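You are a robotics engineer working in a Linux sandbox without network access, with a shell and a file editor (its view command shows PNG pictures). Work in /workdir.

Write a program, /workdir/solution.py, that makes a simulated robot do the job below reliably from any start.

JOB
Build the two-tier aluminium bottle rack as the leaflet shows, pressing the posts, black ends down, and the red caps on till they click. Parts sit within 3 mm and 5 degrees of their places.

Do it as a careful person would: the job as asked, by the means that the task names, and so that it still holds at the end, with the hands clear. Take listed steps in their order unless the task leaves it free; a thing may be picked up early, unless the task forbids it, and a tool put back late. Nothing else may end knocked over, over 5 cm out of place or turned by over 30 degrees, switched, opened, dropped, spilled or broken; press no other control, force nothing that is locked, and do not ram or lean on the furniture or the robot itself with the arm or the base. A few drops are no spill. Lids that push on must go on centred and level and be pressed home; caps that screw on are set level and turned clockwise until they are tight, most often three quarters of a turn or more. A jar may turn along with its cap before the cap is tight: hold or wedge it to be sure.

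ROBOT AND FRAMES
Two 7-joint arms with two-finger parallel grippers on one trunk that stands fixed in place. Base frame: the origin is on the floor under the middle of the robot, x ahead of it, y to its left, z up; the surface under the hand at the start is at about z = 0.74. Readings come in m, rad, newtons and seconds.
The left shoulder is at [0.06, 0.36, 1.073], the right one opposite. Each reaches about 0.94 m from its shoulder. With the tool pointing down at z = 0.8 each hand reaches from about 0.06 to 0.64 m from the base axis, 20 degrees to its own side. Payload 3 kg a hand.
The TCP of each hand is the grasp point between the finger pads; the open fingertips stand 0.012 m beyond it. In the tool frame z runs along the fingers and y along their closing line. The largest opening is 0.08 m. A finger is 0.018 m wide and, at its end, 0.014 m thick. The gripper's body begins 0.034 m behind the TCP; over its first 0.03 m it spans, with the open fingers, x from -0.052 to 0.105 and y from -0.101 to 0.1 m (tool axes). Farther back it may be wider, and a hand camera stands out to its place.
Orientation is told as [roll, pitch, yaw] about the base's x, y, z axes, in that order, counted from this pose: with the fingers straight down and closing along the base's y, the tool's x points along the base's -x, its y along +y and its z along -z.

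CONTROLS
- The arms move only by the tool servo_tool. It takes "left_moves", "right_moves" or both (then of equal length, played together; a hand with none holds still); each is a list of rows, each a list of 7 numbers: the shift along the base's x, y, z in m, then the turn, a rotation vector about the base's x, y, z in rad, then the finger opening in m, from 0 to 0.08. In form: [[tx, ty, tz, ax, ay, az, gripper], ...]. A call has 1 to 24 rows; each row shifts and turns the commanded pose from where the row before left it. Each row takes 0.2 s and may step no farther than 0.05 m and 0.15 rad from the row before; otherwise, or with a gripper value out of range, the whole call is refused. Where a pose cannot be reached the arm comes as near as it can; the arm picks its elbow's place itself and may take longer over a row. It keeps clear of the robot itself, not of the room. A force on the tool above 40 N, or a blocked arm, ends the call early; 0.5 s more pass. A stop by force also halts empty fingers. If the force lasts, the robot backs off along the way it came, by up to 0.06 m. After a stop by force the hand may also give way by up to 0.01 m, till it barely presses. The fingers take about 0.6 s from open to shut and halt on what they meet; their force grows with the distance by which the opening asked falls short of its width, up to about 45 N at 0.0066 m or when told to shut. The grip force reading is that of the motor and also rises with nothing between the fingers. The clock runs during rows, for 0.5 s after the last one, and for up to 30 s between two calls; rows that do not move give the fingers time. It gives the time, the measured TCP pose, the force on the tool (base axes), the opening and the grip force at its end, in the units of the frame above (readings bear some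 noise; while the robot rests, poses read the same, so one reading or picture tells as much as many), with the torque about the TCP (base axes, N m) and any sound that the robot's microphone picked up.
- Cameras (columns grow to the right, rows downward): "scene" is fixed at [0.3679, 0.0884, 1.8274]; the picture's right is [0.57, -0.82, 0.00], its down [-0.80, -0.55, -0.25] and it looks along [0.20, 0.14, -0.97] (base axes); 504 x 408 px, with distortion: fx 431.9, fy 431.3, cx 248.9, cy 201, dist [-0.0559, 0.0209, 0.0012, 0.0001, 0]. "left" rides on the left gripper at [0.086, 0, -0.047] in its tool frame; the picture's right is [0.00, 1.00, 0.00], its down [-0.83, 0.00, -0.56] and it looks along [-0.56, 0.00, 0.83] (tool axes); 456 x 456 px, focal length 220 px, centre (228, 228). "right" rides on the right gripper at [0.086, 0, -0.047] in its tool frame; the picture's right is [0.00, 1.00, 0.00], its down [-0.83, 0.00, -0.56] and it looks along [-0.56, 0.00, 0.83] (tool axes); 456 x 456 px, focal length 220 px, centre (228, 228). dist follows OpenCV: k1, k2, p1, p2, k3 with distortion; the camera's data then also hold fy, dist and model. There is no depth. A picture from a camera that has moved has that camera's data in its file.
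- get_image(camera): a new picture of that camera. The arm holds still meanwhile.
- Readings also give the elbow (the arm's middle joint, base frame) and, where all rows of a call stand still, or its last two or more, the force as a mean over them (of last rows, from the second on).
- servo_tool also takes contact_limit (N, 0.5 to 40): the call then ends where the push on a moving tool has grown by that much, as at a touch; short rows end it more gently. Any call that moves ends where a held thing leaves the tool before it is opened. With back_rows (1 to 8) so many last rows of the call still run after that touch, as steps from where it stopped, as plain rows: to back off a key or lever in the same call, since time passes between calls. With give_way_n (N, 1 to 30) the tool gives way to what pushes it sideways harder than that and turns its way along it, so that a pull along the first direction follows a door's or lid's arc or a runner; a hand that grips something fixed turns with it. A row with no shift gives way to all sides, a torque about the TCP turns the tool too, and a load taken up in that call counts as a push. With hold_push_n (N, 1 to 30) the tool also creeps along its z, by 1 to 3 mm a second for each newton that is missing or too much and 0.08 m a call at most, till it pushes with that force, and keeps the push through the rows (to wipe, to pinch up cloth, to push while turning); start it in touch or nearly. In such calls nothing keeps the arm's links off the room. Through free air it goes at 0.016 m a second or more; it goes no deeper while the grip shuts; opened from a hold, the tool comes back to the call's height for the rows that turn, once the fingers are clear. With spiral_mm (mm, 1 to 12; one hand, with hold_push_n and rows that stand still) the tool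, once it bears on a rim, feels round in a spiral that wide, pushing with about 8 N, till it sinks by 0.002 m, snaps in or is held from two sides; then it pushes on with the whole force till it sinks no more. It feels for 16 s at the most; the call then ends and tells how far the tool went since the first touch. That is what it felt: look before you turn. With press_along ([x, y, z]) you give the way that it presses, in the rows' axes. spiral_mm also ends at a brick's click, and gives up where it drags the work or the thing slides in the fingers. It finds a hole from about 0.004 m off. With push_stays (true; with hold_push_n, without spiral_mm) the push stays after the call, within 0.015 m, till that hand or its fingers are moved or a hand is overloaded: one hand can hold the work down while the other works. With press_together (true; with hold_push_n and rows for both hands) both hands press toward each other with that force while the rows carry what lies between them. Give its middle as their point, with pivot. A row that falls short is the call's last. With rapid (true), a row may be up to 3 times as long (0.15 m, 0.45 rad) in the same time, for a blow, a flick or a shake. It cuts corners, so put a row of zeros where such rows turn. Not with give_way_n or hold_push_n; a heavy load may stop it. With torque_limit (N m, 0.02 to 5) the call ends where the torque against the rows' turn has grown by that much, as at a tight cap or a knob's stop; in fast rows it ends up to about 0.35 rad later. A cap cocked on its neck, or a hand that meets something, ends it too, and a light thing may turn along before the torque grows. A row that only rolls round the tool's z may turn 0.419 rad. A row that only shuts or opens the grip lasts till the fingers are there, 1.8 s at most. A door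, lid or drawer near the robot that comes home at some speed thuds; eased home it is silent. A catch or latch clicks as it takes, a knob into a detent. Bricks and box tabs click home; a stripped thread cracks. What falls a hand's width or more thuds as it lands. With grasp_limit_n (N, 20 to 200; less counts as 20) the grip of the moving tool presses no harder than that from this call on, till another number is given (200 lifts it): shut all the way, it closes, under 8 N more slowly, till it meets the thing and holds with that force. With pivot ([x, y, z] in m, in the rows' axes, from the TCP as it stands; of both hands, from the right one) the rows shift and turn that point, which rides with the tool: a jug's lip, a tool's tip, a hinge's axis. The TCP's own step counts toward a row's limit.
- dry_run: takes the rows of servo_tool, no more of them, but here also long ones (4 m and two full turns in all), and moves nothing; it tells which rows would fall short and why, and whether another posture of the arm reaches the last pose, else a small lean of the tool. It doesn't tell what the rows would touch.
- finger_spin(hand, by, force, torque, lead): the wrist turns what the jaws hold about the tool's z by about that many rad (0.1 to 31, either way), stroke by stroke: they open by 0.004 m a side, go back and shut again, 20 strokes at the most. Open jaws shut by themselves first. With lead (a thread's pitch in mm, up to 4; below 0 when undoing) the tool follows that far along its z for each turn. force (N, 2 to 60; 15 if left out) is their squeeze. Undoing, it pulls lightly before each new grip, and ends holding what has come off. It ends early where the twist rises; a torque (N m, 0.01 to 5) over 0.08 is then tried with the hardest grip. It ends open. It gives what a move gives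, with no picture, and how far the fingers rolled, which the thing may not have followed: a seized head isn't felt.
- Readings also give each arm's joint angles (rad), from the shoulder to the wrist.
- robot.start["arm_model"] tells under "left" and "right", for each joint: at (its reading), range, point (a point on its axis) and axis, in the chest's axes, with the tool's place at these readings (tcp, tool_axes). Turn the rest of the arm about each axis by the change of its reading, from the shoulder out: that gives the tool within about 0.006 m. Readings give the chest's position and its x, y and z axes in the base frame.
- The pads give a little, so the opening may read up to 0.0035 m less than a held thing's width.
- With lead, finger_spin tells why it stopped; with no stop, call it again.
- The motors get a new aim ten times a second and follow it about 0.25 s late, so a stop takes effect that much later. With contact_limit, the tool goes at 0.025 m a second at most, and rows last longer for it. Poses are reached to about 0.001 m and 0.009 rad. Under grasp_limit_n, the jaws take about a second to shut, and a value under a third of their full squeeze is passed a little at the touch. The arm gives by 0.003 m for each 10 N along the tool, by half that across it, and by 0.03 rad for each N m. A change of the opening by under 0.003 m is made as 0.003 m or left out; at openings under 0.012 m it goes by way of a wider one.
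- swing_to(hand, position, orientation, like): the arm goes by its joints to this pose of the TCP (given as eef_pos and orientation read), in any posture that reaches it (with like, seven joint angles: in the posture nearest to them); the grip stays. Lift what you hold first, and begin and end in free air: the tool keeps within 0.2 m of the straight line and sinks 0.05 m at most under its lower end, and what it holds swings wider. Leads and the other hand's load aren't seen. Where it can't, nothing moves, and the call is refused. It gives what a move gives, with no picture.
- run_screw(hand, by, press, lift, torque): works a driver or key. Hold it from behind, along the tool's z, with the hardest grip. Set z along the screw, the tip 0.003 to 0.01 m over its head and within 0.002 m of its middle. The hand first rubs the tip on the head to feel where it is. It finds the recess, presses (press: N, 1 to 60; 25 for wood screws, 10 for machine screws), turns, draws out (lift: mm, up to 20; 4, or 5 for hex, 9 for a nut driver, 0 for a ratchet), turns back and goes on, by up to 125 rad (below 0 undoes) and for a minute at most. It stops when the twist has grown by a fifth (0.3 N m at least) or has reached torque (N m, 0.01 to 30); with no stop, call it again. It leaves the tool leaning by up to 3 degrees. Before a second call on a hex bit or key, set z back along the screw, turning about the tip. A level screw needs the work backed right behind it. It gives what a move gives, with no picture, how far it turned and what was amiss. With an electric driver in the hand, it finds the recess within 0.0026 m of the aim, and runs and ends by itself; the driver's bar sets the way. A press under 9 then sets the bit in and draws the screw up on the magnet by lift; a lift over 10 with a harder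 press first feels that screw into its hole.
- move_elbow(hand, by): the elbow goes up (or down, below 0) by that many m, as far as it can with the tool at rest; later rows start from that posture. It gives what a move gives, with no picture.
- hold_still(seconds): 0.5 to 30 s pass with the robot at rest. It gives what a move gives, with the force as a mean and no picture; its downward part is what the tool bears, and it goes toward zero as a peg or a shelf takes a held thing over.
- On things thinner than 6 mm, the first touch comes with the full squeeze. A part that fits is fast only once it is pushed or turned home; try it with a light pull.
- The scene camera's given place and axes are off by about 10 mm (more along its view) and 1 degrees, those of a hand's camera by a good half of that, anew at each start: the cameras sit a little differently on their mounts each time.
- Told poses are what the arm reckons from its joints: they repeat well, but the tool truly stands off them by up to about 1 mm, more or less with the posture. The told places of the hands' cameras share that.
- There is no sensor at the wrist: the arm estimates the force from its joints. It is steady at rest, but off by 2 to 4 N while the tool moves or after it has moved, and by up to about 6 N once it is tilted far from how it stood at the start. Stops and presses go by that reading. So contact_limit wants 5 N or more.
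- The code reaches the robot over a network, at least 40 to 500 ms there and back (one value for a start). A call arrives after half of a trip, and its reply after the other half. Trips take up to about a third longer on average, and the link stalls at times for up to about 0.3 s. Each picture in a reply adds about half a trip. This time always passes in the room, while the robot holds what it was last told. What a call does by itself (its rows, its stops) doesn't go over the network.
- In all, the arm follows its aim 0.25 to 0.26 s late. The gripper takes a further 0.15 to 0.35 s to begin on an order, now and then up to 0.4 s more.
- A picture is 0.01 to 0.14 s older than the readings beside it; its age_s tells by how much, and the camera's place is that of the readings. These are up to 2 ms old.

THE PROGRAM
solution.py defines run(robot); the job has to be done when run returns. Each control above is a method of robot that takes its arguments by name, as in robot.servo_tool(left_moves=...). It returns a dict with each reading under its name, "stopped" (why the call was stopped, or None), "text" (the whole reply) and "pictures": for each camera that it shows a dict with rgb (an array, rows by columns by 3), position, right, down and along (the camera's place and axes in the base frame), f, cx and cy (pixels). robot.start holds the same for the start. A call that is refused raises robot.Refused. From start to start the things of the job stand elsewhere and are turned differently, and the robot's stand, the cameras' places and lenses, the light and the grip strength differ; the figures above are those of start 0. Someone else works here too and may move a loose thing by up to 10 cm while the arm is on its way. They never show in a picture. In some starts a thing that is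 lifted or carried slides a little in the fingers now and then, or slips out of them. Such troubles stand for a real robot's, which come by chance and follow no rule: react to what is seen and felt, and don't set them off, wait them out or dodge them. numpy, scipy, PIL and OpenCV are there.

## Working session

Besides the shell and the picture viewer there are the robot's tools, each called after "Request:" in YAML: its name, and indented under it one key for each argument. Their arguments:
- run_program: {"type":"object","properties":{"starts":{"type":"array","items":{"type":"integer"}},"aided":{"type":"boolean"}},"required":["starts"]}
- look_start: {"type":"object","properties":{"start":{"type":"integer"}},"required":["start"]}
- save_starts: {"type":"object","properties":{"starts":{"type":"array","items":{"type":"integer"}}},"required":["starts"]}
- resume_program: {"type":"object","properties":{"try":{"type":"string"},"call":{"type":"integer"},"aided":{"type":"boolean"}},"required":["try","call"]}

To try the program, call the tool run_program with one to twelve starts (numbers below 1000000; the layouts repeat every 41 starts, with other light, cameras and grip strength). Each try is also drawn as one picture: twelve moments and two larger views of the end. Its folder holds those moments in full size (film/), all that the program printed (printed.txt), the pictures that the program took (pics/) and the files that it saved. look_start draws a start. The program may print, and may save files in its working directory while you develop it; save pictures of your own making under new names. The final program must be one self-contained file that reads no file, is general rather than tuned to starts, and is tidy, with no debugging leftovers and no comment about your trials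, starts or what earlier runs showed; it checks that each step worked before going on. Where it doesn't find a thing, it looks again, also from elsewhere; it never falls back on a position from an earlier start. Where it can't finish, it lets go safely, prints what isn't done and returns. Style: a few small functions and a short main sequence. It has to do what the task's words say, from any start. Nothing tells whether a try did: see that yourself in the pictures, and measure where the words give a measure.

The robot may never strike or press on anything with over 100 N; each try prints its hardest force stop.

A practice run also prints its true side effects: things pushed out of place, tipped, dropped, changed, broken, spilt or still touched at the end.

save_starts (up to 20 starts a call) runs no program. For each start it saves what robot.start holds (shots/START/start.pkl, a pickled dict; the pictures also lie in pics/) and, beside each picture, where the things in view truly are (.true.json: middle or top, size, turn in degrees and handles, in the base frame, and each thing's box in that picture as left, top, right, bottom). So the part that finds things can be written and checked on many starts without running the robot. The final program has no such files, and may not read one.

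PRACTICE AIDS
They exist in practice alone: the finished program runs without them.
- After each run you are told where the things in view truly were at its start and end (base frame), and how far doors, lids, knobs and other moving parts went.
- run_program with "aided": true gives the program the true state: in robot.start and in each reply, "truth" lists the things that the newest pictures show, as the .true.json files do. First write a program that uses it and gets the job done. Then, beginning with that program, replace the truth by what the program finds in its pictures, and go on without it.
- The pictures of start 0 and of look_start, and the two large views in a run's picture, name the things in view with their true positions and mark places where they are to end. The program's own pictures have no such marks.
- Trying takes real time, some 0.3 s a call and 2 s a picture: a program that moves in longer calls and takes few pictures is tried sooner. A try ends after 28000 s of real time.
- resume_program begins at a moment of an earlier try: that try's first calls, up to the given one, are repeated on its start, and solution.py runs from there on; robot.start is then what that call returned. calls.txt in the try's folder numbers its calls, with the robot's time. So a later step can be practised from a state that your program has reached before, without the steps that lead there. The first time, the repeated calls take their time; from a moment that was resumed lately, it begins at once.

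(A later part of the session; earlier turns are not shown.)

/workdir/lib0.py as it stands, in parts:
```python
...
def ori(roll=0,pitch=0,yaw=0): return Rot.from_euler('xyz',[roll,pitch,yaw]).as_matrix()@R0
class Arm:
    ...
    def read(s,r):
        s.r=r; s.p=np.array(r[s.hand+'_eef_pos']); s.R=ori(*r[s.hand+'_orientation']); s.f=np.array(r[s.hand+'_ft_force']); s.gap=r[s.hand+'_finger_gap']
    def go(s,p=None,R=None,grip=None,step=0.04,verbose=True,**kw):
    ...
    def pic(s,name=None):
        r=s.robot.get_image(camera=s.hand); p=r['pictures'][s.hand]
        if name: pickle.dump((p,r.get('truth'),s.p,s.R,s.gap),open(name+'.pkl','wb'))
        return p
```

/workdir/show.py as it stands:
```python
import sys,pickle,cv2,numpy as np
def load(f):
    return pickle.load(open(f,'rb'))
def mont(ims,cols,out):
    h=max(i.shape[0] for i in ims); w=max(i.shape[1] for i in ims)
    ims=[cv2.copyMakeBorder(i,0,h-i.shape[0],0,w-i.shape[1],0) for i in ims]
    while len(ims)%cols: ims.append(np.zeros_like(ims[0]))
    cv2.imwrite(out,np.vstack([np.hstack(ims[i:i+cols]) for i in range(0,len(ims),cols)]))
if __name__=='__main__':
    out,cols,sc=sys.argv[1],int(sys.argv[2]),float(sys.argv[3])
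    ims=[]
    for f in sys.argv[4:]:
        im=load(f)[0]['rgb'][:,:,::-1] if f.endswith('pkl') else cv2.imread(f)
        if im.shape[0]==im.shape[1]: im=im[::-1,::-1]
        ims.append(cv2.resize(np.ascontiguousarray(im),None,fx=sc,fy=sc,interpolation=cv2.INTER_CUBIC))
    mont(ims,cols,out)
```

View /workdir/v/m.png

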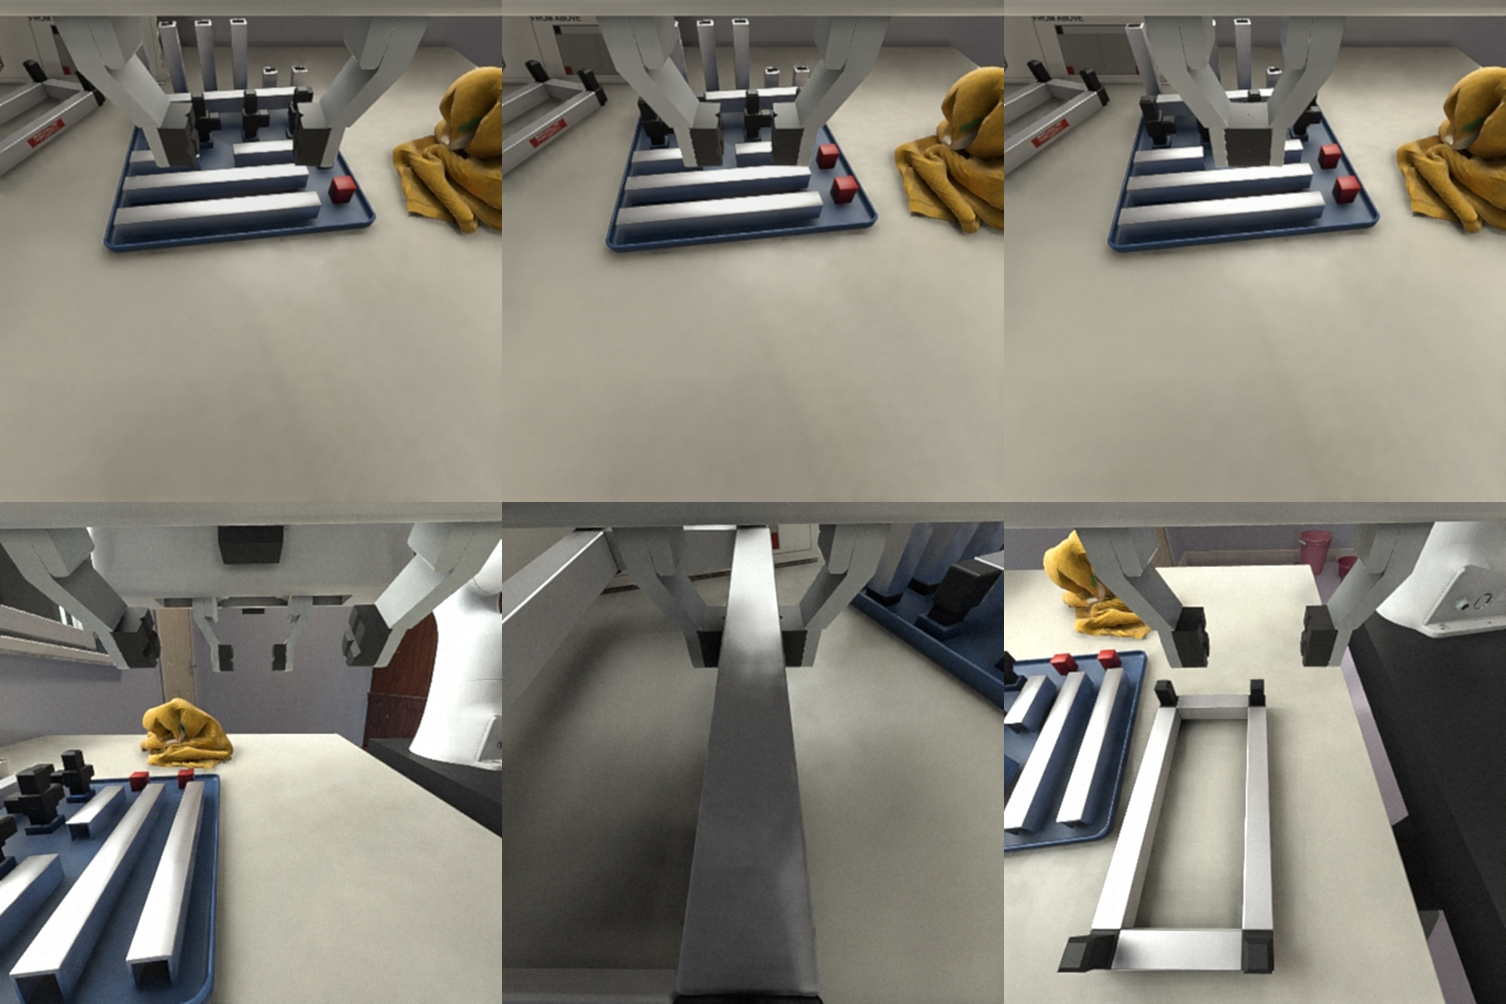

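```bash
cd /workdir; mkdir -p src; cat > src/a_geom.py <<'E'
import itertools

import cv2
import numpy as np
from scipy.spatial.transform import Rotation

MM = 0.001
UP = np.array([0.0, 0.0, 1.0])
FINGERS_DOWN = np.diag([-1.0, 1.0, -1.0])


# ---------------------------------------------------------------- poses (4 x 4 matrices)

def pose(at=(0, 0, 0), yaw=0.0, axes=None):
    result = np.eye(4)
    result[:3, :3] = Rotation.from_rotvec(UP * yaw).as_matrix() if axes is None else axes
    result[:3, 3] = at
    return result


def tool_pose(at, yaw=0.0, pitch=0.0, roll=0.0):
    return pose(at, axes=Rotation.from_euler("xyz", [roll, pitch, yaw]).as_matrix() @ FINGERS_DOWN)


def inverse(frame):
    return np.linalg.inv(frame)


def apply(frame, points):
    return np.asarray(points) @ frame[:3, :3].T + frame[:3, 3]


def raised(frame, height):
    return pose(UP * height) @ frame


def nudged(frame, step):
    """The frame shifted by step[:3] and turned about its own origin by step[3:] (base axes)."""
    return pose(frame[:3, 3] + step[:3], axes=Rotation.from_rotvec(step[3:]).as_matrix() @ frame[:3, :3])


def difference(to, start):
    """The step for which nudged(start, step) is to."""
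    turn = Rotation.from_matrix(to[:3, :3] @ start[:3, :3].T).as_rotvec()
    return np.concatenate([to[:3, 3] - start[:3, 3], turn])


def gaps(one, other):
    """Distance and angle between two poses."""
    step = difference(one, other)
    return np.linalg.norm(step[:3]), np.linalg.norm(step[3:])


def yaw_of(frame):
    return np.arctan2(-frame[0, 1], frame[1, 1])


def wrapped(angle, period=2 * np.pi):
    return (angle + period / 2) % period - period / 2

E
cat > src/c_view.py <<'E'

# ---------------------------------------------------------------- pictures

def finger_boxes(gap):
    """What the fingers fill, in the tool frame."""
    spans = [(10, 0.0, 15, -10, 11), (11, 2, 22, -22, -10), (12, 6, 28, -45, -22)]
    boxes = []
    for side, (width, inner, outer, back, front) in itertools.product((-1, 1), spans):
        near, far = sorted(side * (gap / 2 + reach * MM) for reach in (inner, outer))
        boxes.append([[-width * MM, near, back * MM], [width * MM, far, front * MM]])
    return np.array(boxes)


def blocked(points, eye, boxes):
    """Which points lie behind one of the boxes as seen from the eye (all in the boxes' frame)."""
    rays = eye - points
    rays[np.abs(rays) < 1e-9] = 1e-9
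    hidden = np.zeros(len(points), bool)
    for low, high in boxes:
        first, second = (low - points) / rays, (high - points) / rays
        enter, leave = np.minimum(first, second).max(1), np.maximum(first, second).min(1)
        hidden |= (enter < leave) & (leave > 0) & (enter < 1)
    return hidden


class View:
    """A picture of a hand camera, with the pose and opening of that hand."""

    def __init__(self, picture, tool, gap, mount):
        axes = np.array([picture["right"], picture["down"], picture["along"]], float).T
        self.told = pose(picture["position"], axes=Rotation.from_matrix(axes).as_matrix())
        self.camera = self.told @ mount
        self.focal = picture["f"]
        self.centre = np.array([picture["cx"], picture["cy"]]) - 0.5
        self.rgb = np.asarray(picture["rgb"], np.float32)
        self.smooth = cv2.GaussianBlur(self.rgb, (0, 0), 0.6)
        self.size = np.array(self.rgb.shape[1::-1])
        self.tool, self.gap = tool, gap
        grey = self.smooth.mean(2)
        self.grain = max(0.35, 1.5 * float(np.median(np.abs(grey[:, 2:] - grey[:, :-2]))) / 2)
        self.maps = {}

    def project(self, points):
        """Pixels and depths of points given in the base frame."""
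        local = (points - self.camera[:3, 3]) @ self.camera[:3, :3]
        depth = np.maximum(local[..., 2], 1e-3)
        return local[..., :2] / depth[..., None] * self.focal + self.centre, depth

    def inside(self, pixels):
        return ((pixels > 4) & (pixels < self.size - (5, 28))).all(-1)

    def shows(self, points, others):
        """Which points are in the picture and hidden neither by the fingers nor by the (shape, pose) pairs."""
        pixels, depth = self.project(points)
        seen = self.inside(pixels) & (depth > 0.02)
        for boxes, frame in [(finger_boxes(self.gap), self.tool)] + [(s.boxes, f) for s, f in others]:
            back = inverse(frame)
            seen[seen] = ~blocked(apply(back, points[seen]), apply(back, self.camera[:3, 3]), boxes)
        return seen

    def sample(self, image, pixels):
        flat = pixels.reshape(len(pixels), -1, 2).astype(np.float32)
        values = cv2.remap(image, flat, None, cv2.INTER_LINEAR, borderMode=cv2.BORDER_REPLICATE)
        return values.reshape(pixels.shape[:-1] + image.shape[2:])

    def normals(self, points, directions):
        """Pixels of edge points, and the edges' unit normals in the picture."""
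        pixels, _ = self.project(points)
        along = self.project(points + directions * 1e-4)[0] - pixels
        along /= np.linalg.norm(along, axis=-1, keepdims=True) + 1e-12
        return pixels, np.stack([-along[..., 1], along[..., 0]], -1)

    def nearest_edges(self, pixels, normals, spread):
        """For each pixel, the offset along its normal to the likeliest edge, and that edge's clearness."""
        steps = np.arange(-np.ceil(2.5 * spread) - 1.5, np.ceil(2.5 * spread) + 1.6, 0.5)
        line = pixels[:, None] + steps[:, None] * normals[:, None]
        along = normals[:, None, ::-1] * (1, -1)
        profile = sum(self.sample(self.smooth, line + shift * along) for shift in (-2, -1, 0, 1, 2)) / 5
        slope = np.linalg.norm(profile[:, 2:] - profile[:, :-2], axis=2) / np.sqrt(3)
        before, here, after = slope[:, :-2], slope[:, 1:-1], slope[:, 2:]
        clear = here ** 2 / (here ** 2 + (4 * self.grain) ** 2) * ((here >= before) & (here > after))
        merit = clear * here ** 0.25 * np.exp(-0.5 * (steps[2:-2] / spread) ** 2)
        best = np.arange(len(pixels)), merit.argmax(1)
        bend = np.minimum(before[best] - 2 * here[best] + after[best], -1e-6)
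        return steps[2:-2][best[1]] + 0.25 * np.clip((before[best] - after[best]) / bend, -1, 1), clear[best]

E
cat > dims.py <<'E'
exec(open('src/a_geom.py').read()); exec(open('src/c_view.py').read())
import pickle,sys
from show import mont
np.set_printoptions(linewidth=200,suppress=True,precision=2)
class S:
    def __init__(s): s.E=[]; s.B=[]
    def ring(s,x,y,z,hx,hy):
        c=[(x-hx,y-hy,z),(x+hx,y-hy,z),(x+hx,y+hy,z),(x-hx,y+hy,z)]
        for i in range(4): s.E.append((c[i],c[(i+1)%4]))
        return c
    def box(s,x,y,hx,hy,z0,z1,ch=0,down=False,solid=True):
        if ch:
            hx2,hy2=hx-ch[0],hy-ch[0]
            zs=(z1,z0+ch[1],z0) if down else (z0,z1-ch[1],z1)
            r=[s.ring(x,y,zs[0],hx,hy),s.ring(x,y,zs[1],hx,hy),s.ring(x,y,zs[2],hx2,hy2)]
            if solid:
                s.B.append([(x-hx,y-hy,min(zs[:2])),(x+hx,y+hy,max(zs[:2]))]); s.B.append([(x-hx2,y-hy2,z0),(x+hx2,y+hy2,z1)])
        else:
            r=[s.ring(x,y,z0,hx,hy),s.ring(x,y,z1,hx,hy)]
            if solid: s.B.append([(x-hx,y-hy,z0),(x+hx,y+hy,z1)])
        for a,b in zip(r,r[1:]):
            for i in range(4): s.E.append((a[i],b[i]))
    def done(s,n=None):
        E=np.array(s.E,float)*MM; s.boxes=np.array(s.B,float)*MM+np.array([[1],[-1]])*0.15*MM
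        L=np.linalg.norm(E[:,1]-E[:,0],axis=1)
        s.n=np.maximum(1,(L/0.003).astype(int)) if n is None else n
        idx=np.repeat(np.arange(len(E)),s.n); t=np.concatenate([(np.arange(k)+1)/(k+1) for k in s.n])
        s.points=E[idx,0]+t[:,None]*(E[idx,1]-E[idx,0]); s.dirs=((E[:,1]-E[:,0])/L[:,None])[idx]
        return s
def base(d):
    s=S()
    for x in(-1,1):
        for y in(-1,1):
            X,Y=x*d['X'],y*d['Y']
            s.box(X,Y,d['cb'],d['cb'],d['z0'],d['z1']); s.box(X,Y,d['sp'],d['sp'],d['z1'],d['top'],(d['ch'],d['chz']))
        s.box(x*d['X'],0,d['bar'],d['Y']-d['cb'],d['z0'],d['z1']); s.box(0,x*d['Y'],d['X']-d['cb'],d['bar'],d['z0'],d['z1'])
    return s
def shelf(d):
    s=S(); s.box(0,0,d['X'],d['Y'],0,d['t']); s.box(0,0,d['fx'],d['fy'],d['t'],d['top'])
    for x in(-1,1):
        for y in(-1,1): s.ring(x*d['hx'],y*d['hy'],d['t'],d['h'],d['h'])
    return s
def tray(d):
    s=S()
    for i in range(6):
        x=d['px']+45*i if i<4 else d['sx']+45*(i-4); h=d['lp'] if i<4 else d['spo']
        s.box(x,d['py'],d['pw'],d['pw'],0,h); s.ring(x,d['py'],h,d['pi'],d['pi']); s.ring(x,d['py'],d['band'],d['pw'],d['pw'])
    s.box(0,0,100,d['gw'],d['g0'],d['g1'])
    for x in(-110,110): s.box(x,0,d['cb'],d['cb'],d['g0'],d['g1']); s.box(x,0,d['sp'],d['sp'],8,d['g0'])
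    for i in range(4):
        x=d['jx']+62*i; y=d['jy']
        s.box(x,y,d['cb'],d['cb'],d['j0'],d['j1']); s.box(x,y,d['sp'],d['sp'],d['j1'],d['jt'],(d['ch'],d['chz'])); s.box(x,y,d['sp'],d['sp'],8,d['j0'])
        m=(d['cb']+d['sl'])/2; h=(d['sl']-d['cb'])/2
        s.box(x+m,y,h,d['sw'],d['s0'],d['s1']); s.box(x,y+m,d['sw'],h,d['s0'],d['s1'])
    for x,y,l in((-82,-100,'sr'),(38,-100,'sr'),(-22,-147,'lr'),(-22,-194,'lr')): s.box(x+d['rx'],y+d['ry'],d[l],d['rw'],0,d['rh'])
    for y in('cy0','cy1'): s.box(d['cx'],d[y],d['cw'],d['cw'],0,d['chh'])
    return s
def loadv(f,mount=np.eye(4)):
    p,t,P,R,g=pickle.load(open(f,'rb')); return View(p,pose(P,axes=R),g,mount)
def draw(v,items,sc=3,crop=None):
    im=cv2.resize(np.clip(255*(v.rgb[:,:,::-1]/255)**0.7,0,255).astype(np.uint8),None,fx=sc,fy=sc,interpolation=cv2.INTER_CUBIC)
    for k,(s,T) in enumerate(items):
        P=apply(T,s.points); ok=v.shows(P,items); px=(v.project(P[ok])[0]+0.5)*sc-0.5
        for u,w in px: cv2.circle(im,(int(round(u)),int(round(w))),1 if sc>3 else 0,[(0,255,0),(0,255,255),(255,0,255)][k%3],-1)
    return im[::-1,::-1].copy()
def bundle(views,bodies,spreads):
    # bodies: (fn,dims,T,viewidx,fixed)
    keys=[(i,k) for i,b in enumerate(bodies) for k in b[1] if k not in b[4]]
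    nv=len(views); nb=len(bodies)
    x=np.zeros(6+6*nv+6*nb+len(keys))
    sig=np.r_[[.005]*3,[.01]*3,np.tile([.0005]*3+[.002]*3,nv),np.tile([.01]*3+[.05]*3,nb),[1.5]*len(keys)]
    ns=[b[0](b[1]).done().n for b in bodies]
    def state(x):
        M=nudged(np.eye(4),x[:6])
        for j,v in enumerate(views): v.camera=nudged(v.told@M,x[6+6*j:12+6*j])
        out=[]
        for i,b in enumerate(bodies):
            d=dict(b[1])
            for q,(bi,k) in enumerate(keys):
                if bi==i: d[k]+=x[6+6*nv+6*nb+q]
            o=6+6*nv+6*i
            out.append((b[0](d).done(ns[i]),nudged(b[2],x[o:o+6]),d))
        return out
    for it,sp in enumerate(spreads):
        st=state(x); obs=[]
        for i,b in enumerate(bodies):
            s,T,_=st[i]; P=apply(T,s.points); D=s.dirs@T[:3,:3].T
            for j in b[3]:
                v=views[j]; ok=v.shows(P,[(s,T)]); px,n=v.normals(P[ok],D[ok]); off,c=v.nearest_edges(px,n,sp)
                obs.append((i,j,ok,px+off[:,None]*n,n,c/(1+(off/(0.6*sp))**2)))
        def res(x):
            st=state(x)
            return np.concatenate([((views[j].project(apply(st[i][1],st[i][0].points[ok]))[0]-t)*n).sum(1)*np.sqrt(w) for i,j,ok,t,n,w in obs])
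        r=res(x); J=np.array([(res(x+np.eye(len(x))[k]*sig[k]*1e-3)-r)/1e-3 for k in range(len(x))]).T
        pr=np.ones(len(x)); 
        if sp>1.6: pr[6+6*nv+6*nb:]=1e4
        H=J.T@J+np.diag(pr); x-=sig*np.linalg.solve(H,J.T@r+pr*x/sig)
    st=state(x); print('rms',np.sqrt((r**2).mean()),'mount',x[:3]*1000,x[3:6]*1000); print(x[6:6+6*nv].reshape(-1,6)*1000)
    for s,T,d in st: print({k:round(float(v),1) for k,v in d.items()},T[:3,3]*1000,np.degrees(Rotation.from_matrix(T[:3,:3]).as_euler('xyz')))
    return st
if __name__=='__main__':
    D='runs/005_start0/'
    if sys.argv[1]=='L':
        V=[loadv(D+n+'.pkl') for n in 'b0 b1 b2 b3 b4 s0 s1'.split()]
        st=bundle(V,[(base,dict(X=110,Y=50,cb=10,z0=6,z1=26,sp=7.5,top=50,ch=2,chz=3,bar=10),pose((.676,.233,.74),np.radians(-18)),range(5),('X',)),
          (shelf,dict(X=122,Y=62,t=3,fx=3,fy=40,top=30,hx=110,hy=50,h=8),pose((.729,.573,.758),np.radians(-92)),(5,6),('hx',))],[8]*5+[5]*4+[3]*4+[2]*3+[1.5]*6+[1]*6)
        mont([draw(V[4],[st[0][:2]])[400:950,400:1100],draw(V[6],[st[1][:2]])[450:1000,500:1200],draw(V[2],[st[0][:2]])[300:850,400:1100],draw(V[5],[st[1][:2]])[350:900,400:1100]],2,'v/m.png')
    else:
        V=[loadv(D+n+'.pkl') for n in 't0 t1 t2 t3 t4 t5 t6'.split()]
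        st=bundle(V,[(tray,dict(px=-112.5,sx=67.5,py=52,lp=100,spo=45,pw=10,pi=8,band=5,gw=10,g0=18,g1=38,cb=10,sp=7.5,jx=-92,jy=-47,j0=18,j1=38,jt=62,ch=2,chz=3,sl=24,sw=7.5,s0=21,s1=36,sr=39.5,lr=99.5,rx=0,ry=0,rw=10,rh=20,cx=110,cy0=-112,cy1=-165,cw=10,chh=22),pose((.704,-.069,.744),np.radians(-83)),range(7),())],[8]*5+[5]*4+[3]*4+[2]*3+[1.5]*8+[1]*6)
        mont([draw(V[5],[st[0][:2]],4)[400:1150,300:1824],draw(V[3],[st[0][:2]],4)[450:1450,200:1500]],1,'v/m2.png')
E
time python3 dims.py L; time python3 dims.py R
```

```text
rms 0.26109871717778205 mount [-0.93 -1.86 -7.02] [ 8.6  11.75  3.67]
[[ 0.03 -0.    0.11 -0.33 -0.22 -0.89]
 [ 0.06  0.13  0.06  0.34 -0.23 -0.72]
 [ 0.01 -0.14 -0.06  0.42 -0.14  1.26]
 [ 0.08 -0.09 -0.19 -0.2   0.13  0.17]
 [-0.18  0.11  0.09 -0.08  0.41 -0.09]
 [-0.09 -0.09 -0.03  0.39  0.46  0.99]
 [ 0.09  0.09  0.03 -0.44 -0.45 -0.85]]
{'X': 110.0, 'Y': 49.9, 'cb': 10.0, 'z0': 5.4, 'z1': 25.1, 'sp': 7.5, 'top': 51.4, 'ch': 2.2, 'chz': 2.6, 'bar': 9.7} [676.75 232.8  738.42] [ -0.04  -0.09 -18.27]
{'X': 122.1, 'Y': 62.2, 't': 0.9, 'fx': 2.8, 'fy': 39.7, 'top': 26.8, 'hx': 110.0, 'hy': 50.0, 'h': 8.3} [728.87 572.95 760.67] [ -0.03   0.01 -91.84]
rms 0.27011351041491455 mount [-2.32 -1.35 -3.89] [-0.51  1.03  0.86]
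[[-0.1  -0.03  0.32 -0.39  0.44  0.09]
 [ 0.1   0.08  0.12 -0.36  0.36 -0.23]
 [ 0.14 -0.16  0.01  0.67  0.41  0.24]
 [-0.1   0.11  0.03 -0.24 -0.63  0.15]
 [ 0.1  -0.17 -0.1  -0.19 -1.41  0.44]
 [-0.38  0.21 -0.16  0.08 -0.68 -0.41]
 [ 0.24 -0.05 -0.23 -0.87  1.28  0.18]]
{'px': -112.5, 'sx': 67.6, 'py': 51.9, 'lp': 99.5, 'spo': 44.4, 'pw': 9.8, 'pi': 7.4, 'band': 7.0, 'gw': 10.0, 'g0': 17.6, 'g1': 37.1, 'cb': 9.4, 'sp': 8.1, 'jx': -93.3, 'jy': -49.9, 'j0': 14.6, 'j1': 39.6, 'jt': 60.3, 'ch': 3.2, 'chz': 1.9, 'sl': 25.8, 'sw': 7.4, 's0': 24.6, 's1': 35.1, 'sr': 39.3, 'lr': 99.3, 'rx': -0.1, 'ry': -0.2, 'rw': 10.1, 'rh': 19.0, 'cx': 109.1, 'cy0': -111.1, 'cy1': -164.4, 'cw': 9.7, 'chh': 21.3} [705.4  -69.12 744.69] [ -0.09   0.05 -82.79]
real	0m5.545s
user	0m8.207s
sys	0m0.187s

real	0m15.562s
user	0m18.595s
sys	0m0.312s
```

View /workdir/v/m.png

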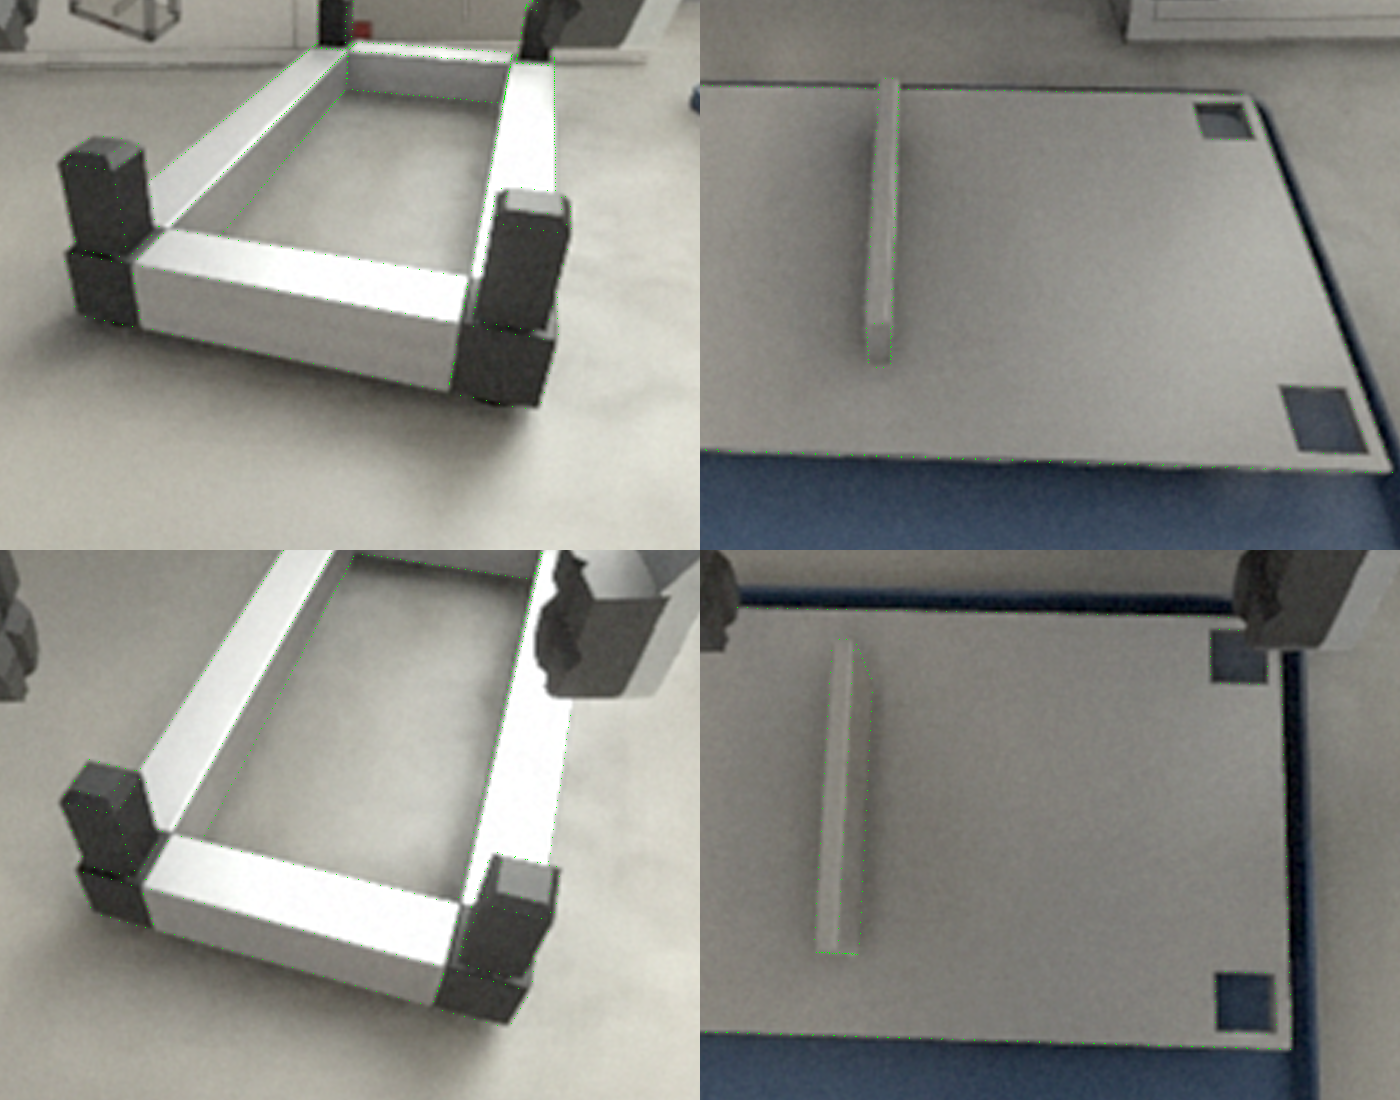

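View /workdir/v/m2.png

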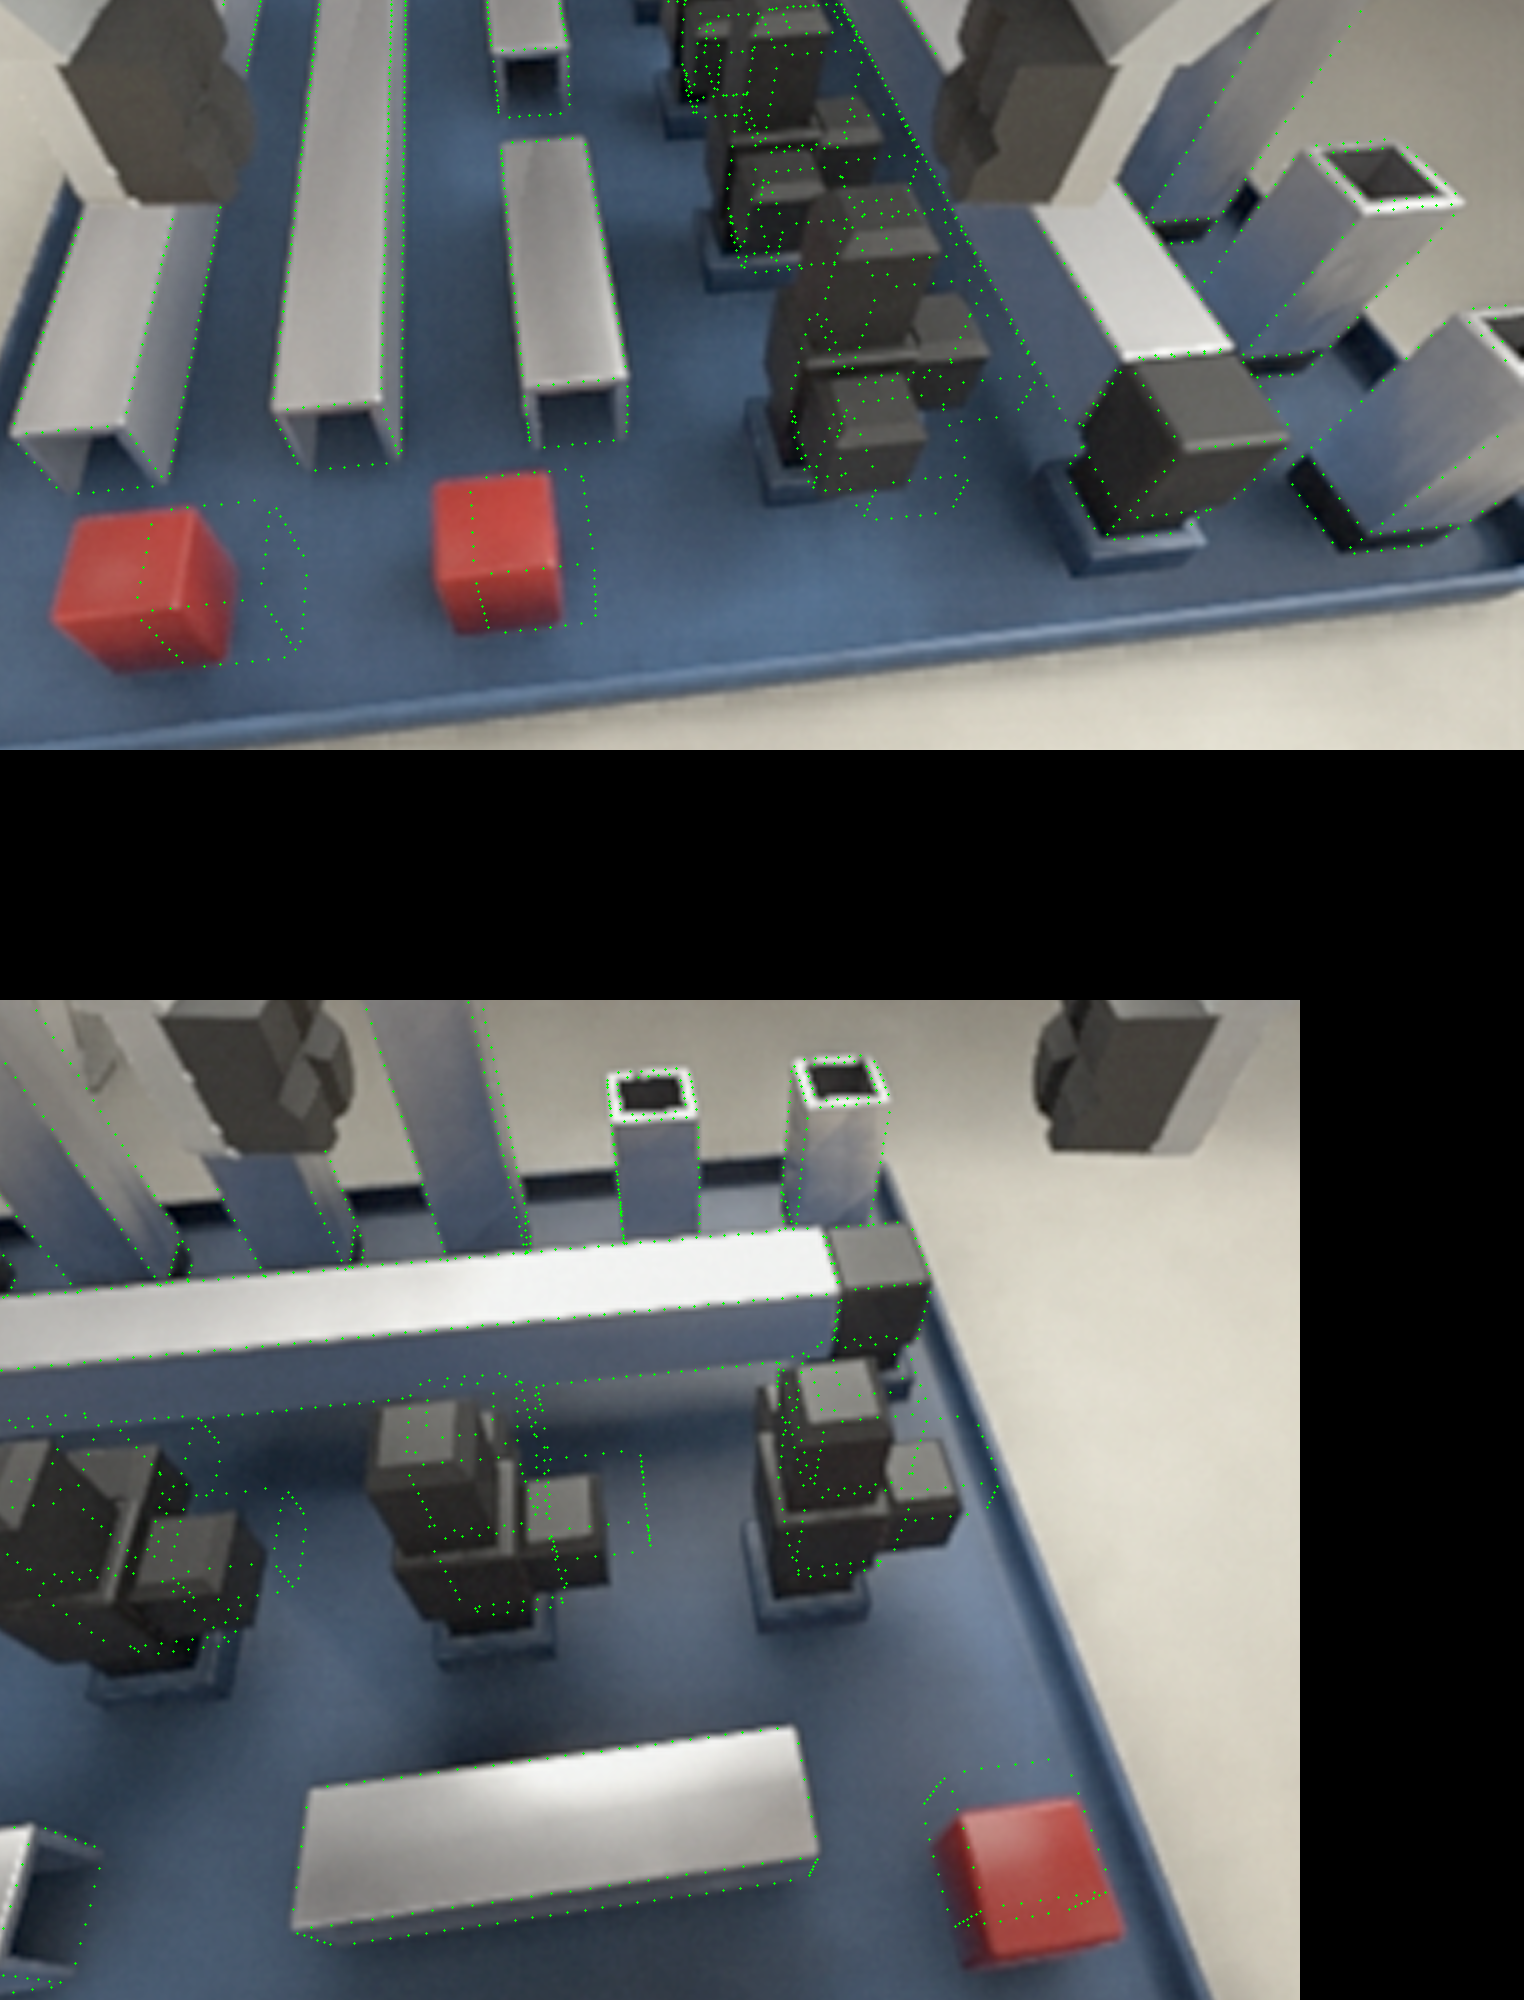

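```bash
cd /workdir; sed -i 's/jx=-92,jy=-47/jx=-99,jy=-54/; s/cy0=-112,cy1=-165/cy0=-119,cy1=-177/; s/cx=110,/cx=109,/' dims.py; sed -i 's/mont(\[draw(V\[5\].*/mont([draw(V[5],[st[0][:2]],4)[450:1100,300:1424],draw(V[3],[st[0][:2]],4)[750:1250,300:1424]],1,"v\/m2.png")/' dims.py; python3 dims.py R
```

```text
rms 0.2681301341811448 mount [-2.33 -1.38 -3.79] [-0.32  1.32  0.43]
[[-0.22 -0.05  0.26 -0.37 -0.04  0.14]
 [ 0.    0.05  0.05 -0.1  -0.04 -0.31]
 [ 0.2  -0.07 -0.07  0.38  0.61  0.19]
 [-0.05  0.12  0.11 -0.08 -0.18  0.  ]
 [ 0.13 -0.15 -0.02 -0.36 -1.06  0.33]
 [-0.25  0.3  -0.08 -0.19 -0.38 -0.29]
 [ 0.17 -0.2  -0.26 -0.5   0.92  0.31]]
{'px': -112.5, 'sx': 67.6, 'py': 51.9, 'lp': 99.6, 'spo': 44.5, 'pw': 9.8, 'pi': 7.4, 'band': 7.1, 'gw': 10.0, 'g0': 17.8, 'g1': 37.2, 'cb': 9.6, 'sp': 7.6, 'jx': -99.0, 'jy': -54.2, 'j0': 12.9, 'j1': 39.3, 'jt': 61.6, 'ch': 2.3, 'chz': 2.8, 'sl': 24.0, 'sw': 7.6, 's0': 21.7, 's1': 35.3, 'sr': 39.2, 'lr': 99.3, 'rx': -0.1, 'ry': -0.1, 'rw': 10.1, 'rh': 19.0, 'cx': 109.1, 'cy0': -117.1, 'cy1': -177.1, 'cw': 9.6, 'chh': 21.2} [705.28 -69.09 744.52] [ -0.11   0.06 -82.77]
```

View /workdir/v/m2.png

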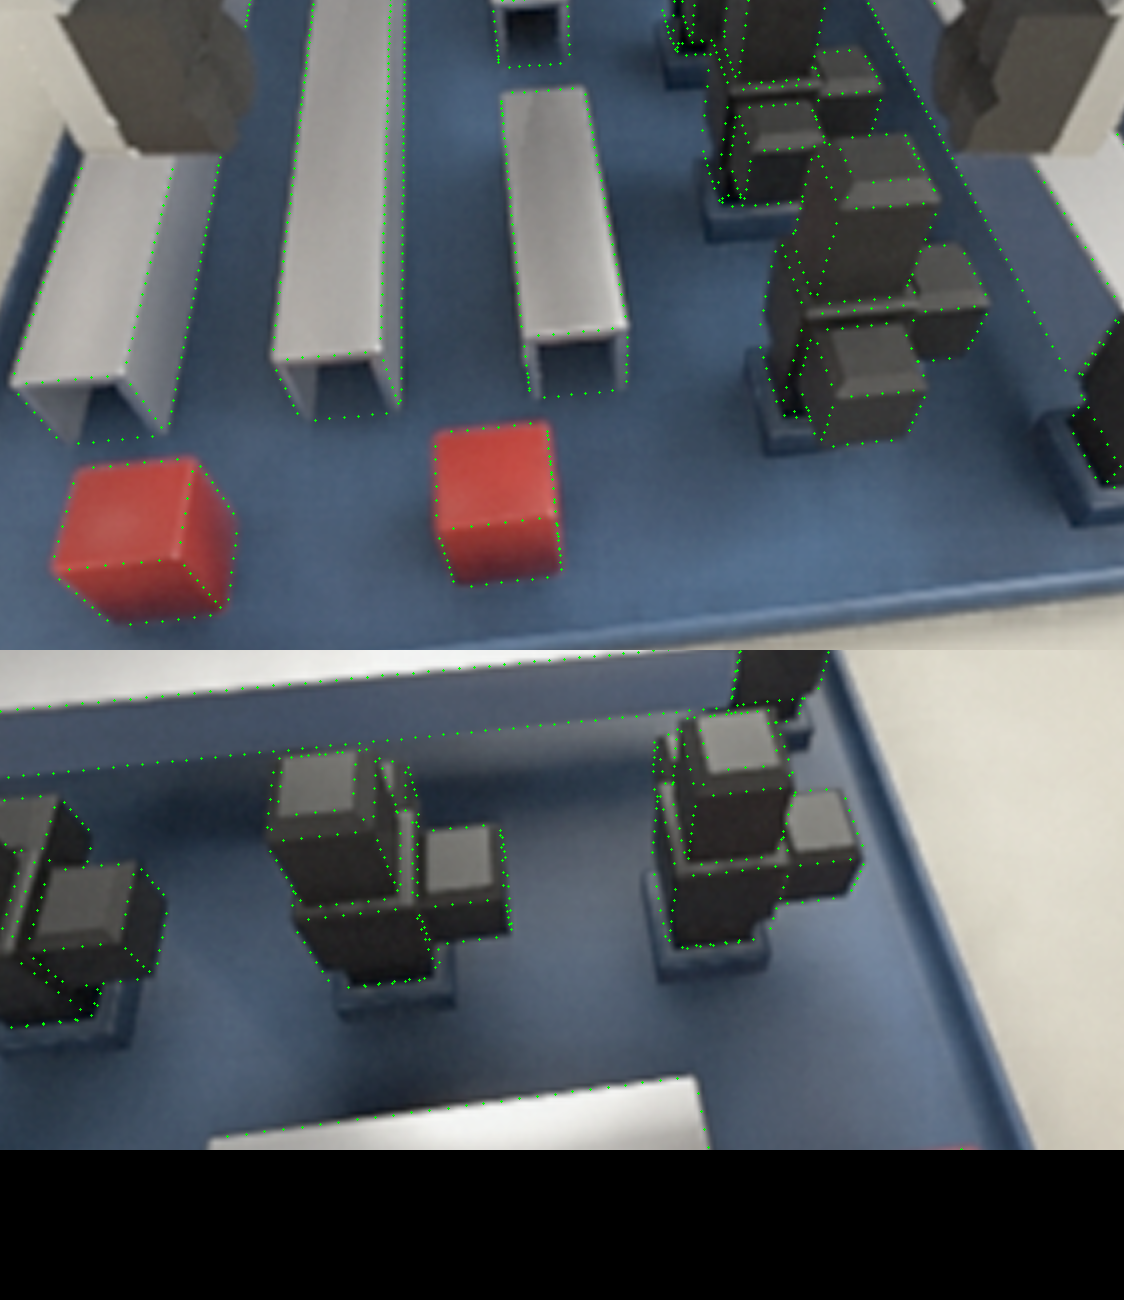

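```bash
cd /workdir
cat lib0.py > solution.py; cat >> solution.py <<'E'
def run(robot):
    L=Arm(robot,'left'); A=Arm(robot,'right')
    k=dict(verbose=False)
    A.go([0.5,-0.3,1.05],ori(),**k)
    L.go([0.62,0.22,1.05],ori(0,0.2,0),**k); L.pic('b')
    L.go([0.68,0.53,1.03],ori(0,0.15,0),**k); L.pic('s0')
    L.go([0.52,0.53,1.03],ori(0,0.25,0),**k); L.pic('s1')
    L.go([0.63,0.48,1.0],ori(0,0.15,-1.57),**k); L.pic('s2')
    A.go([0.62,-0.1,1.05],ori(0,0.2,0),**k); A.pic('t')
E
```

```text
(no output)
```

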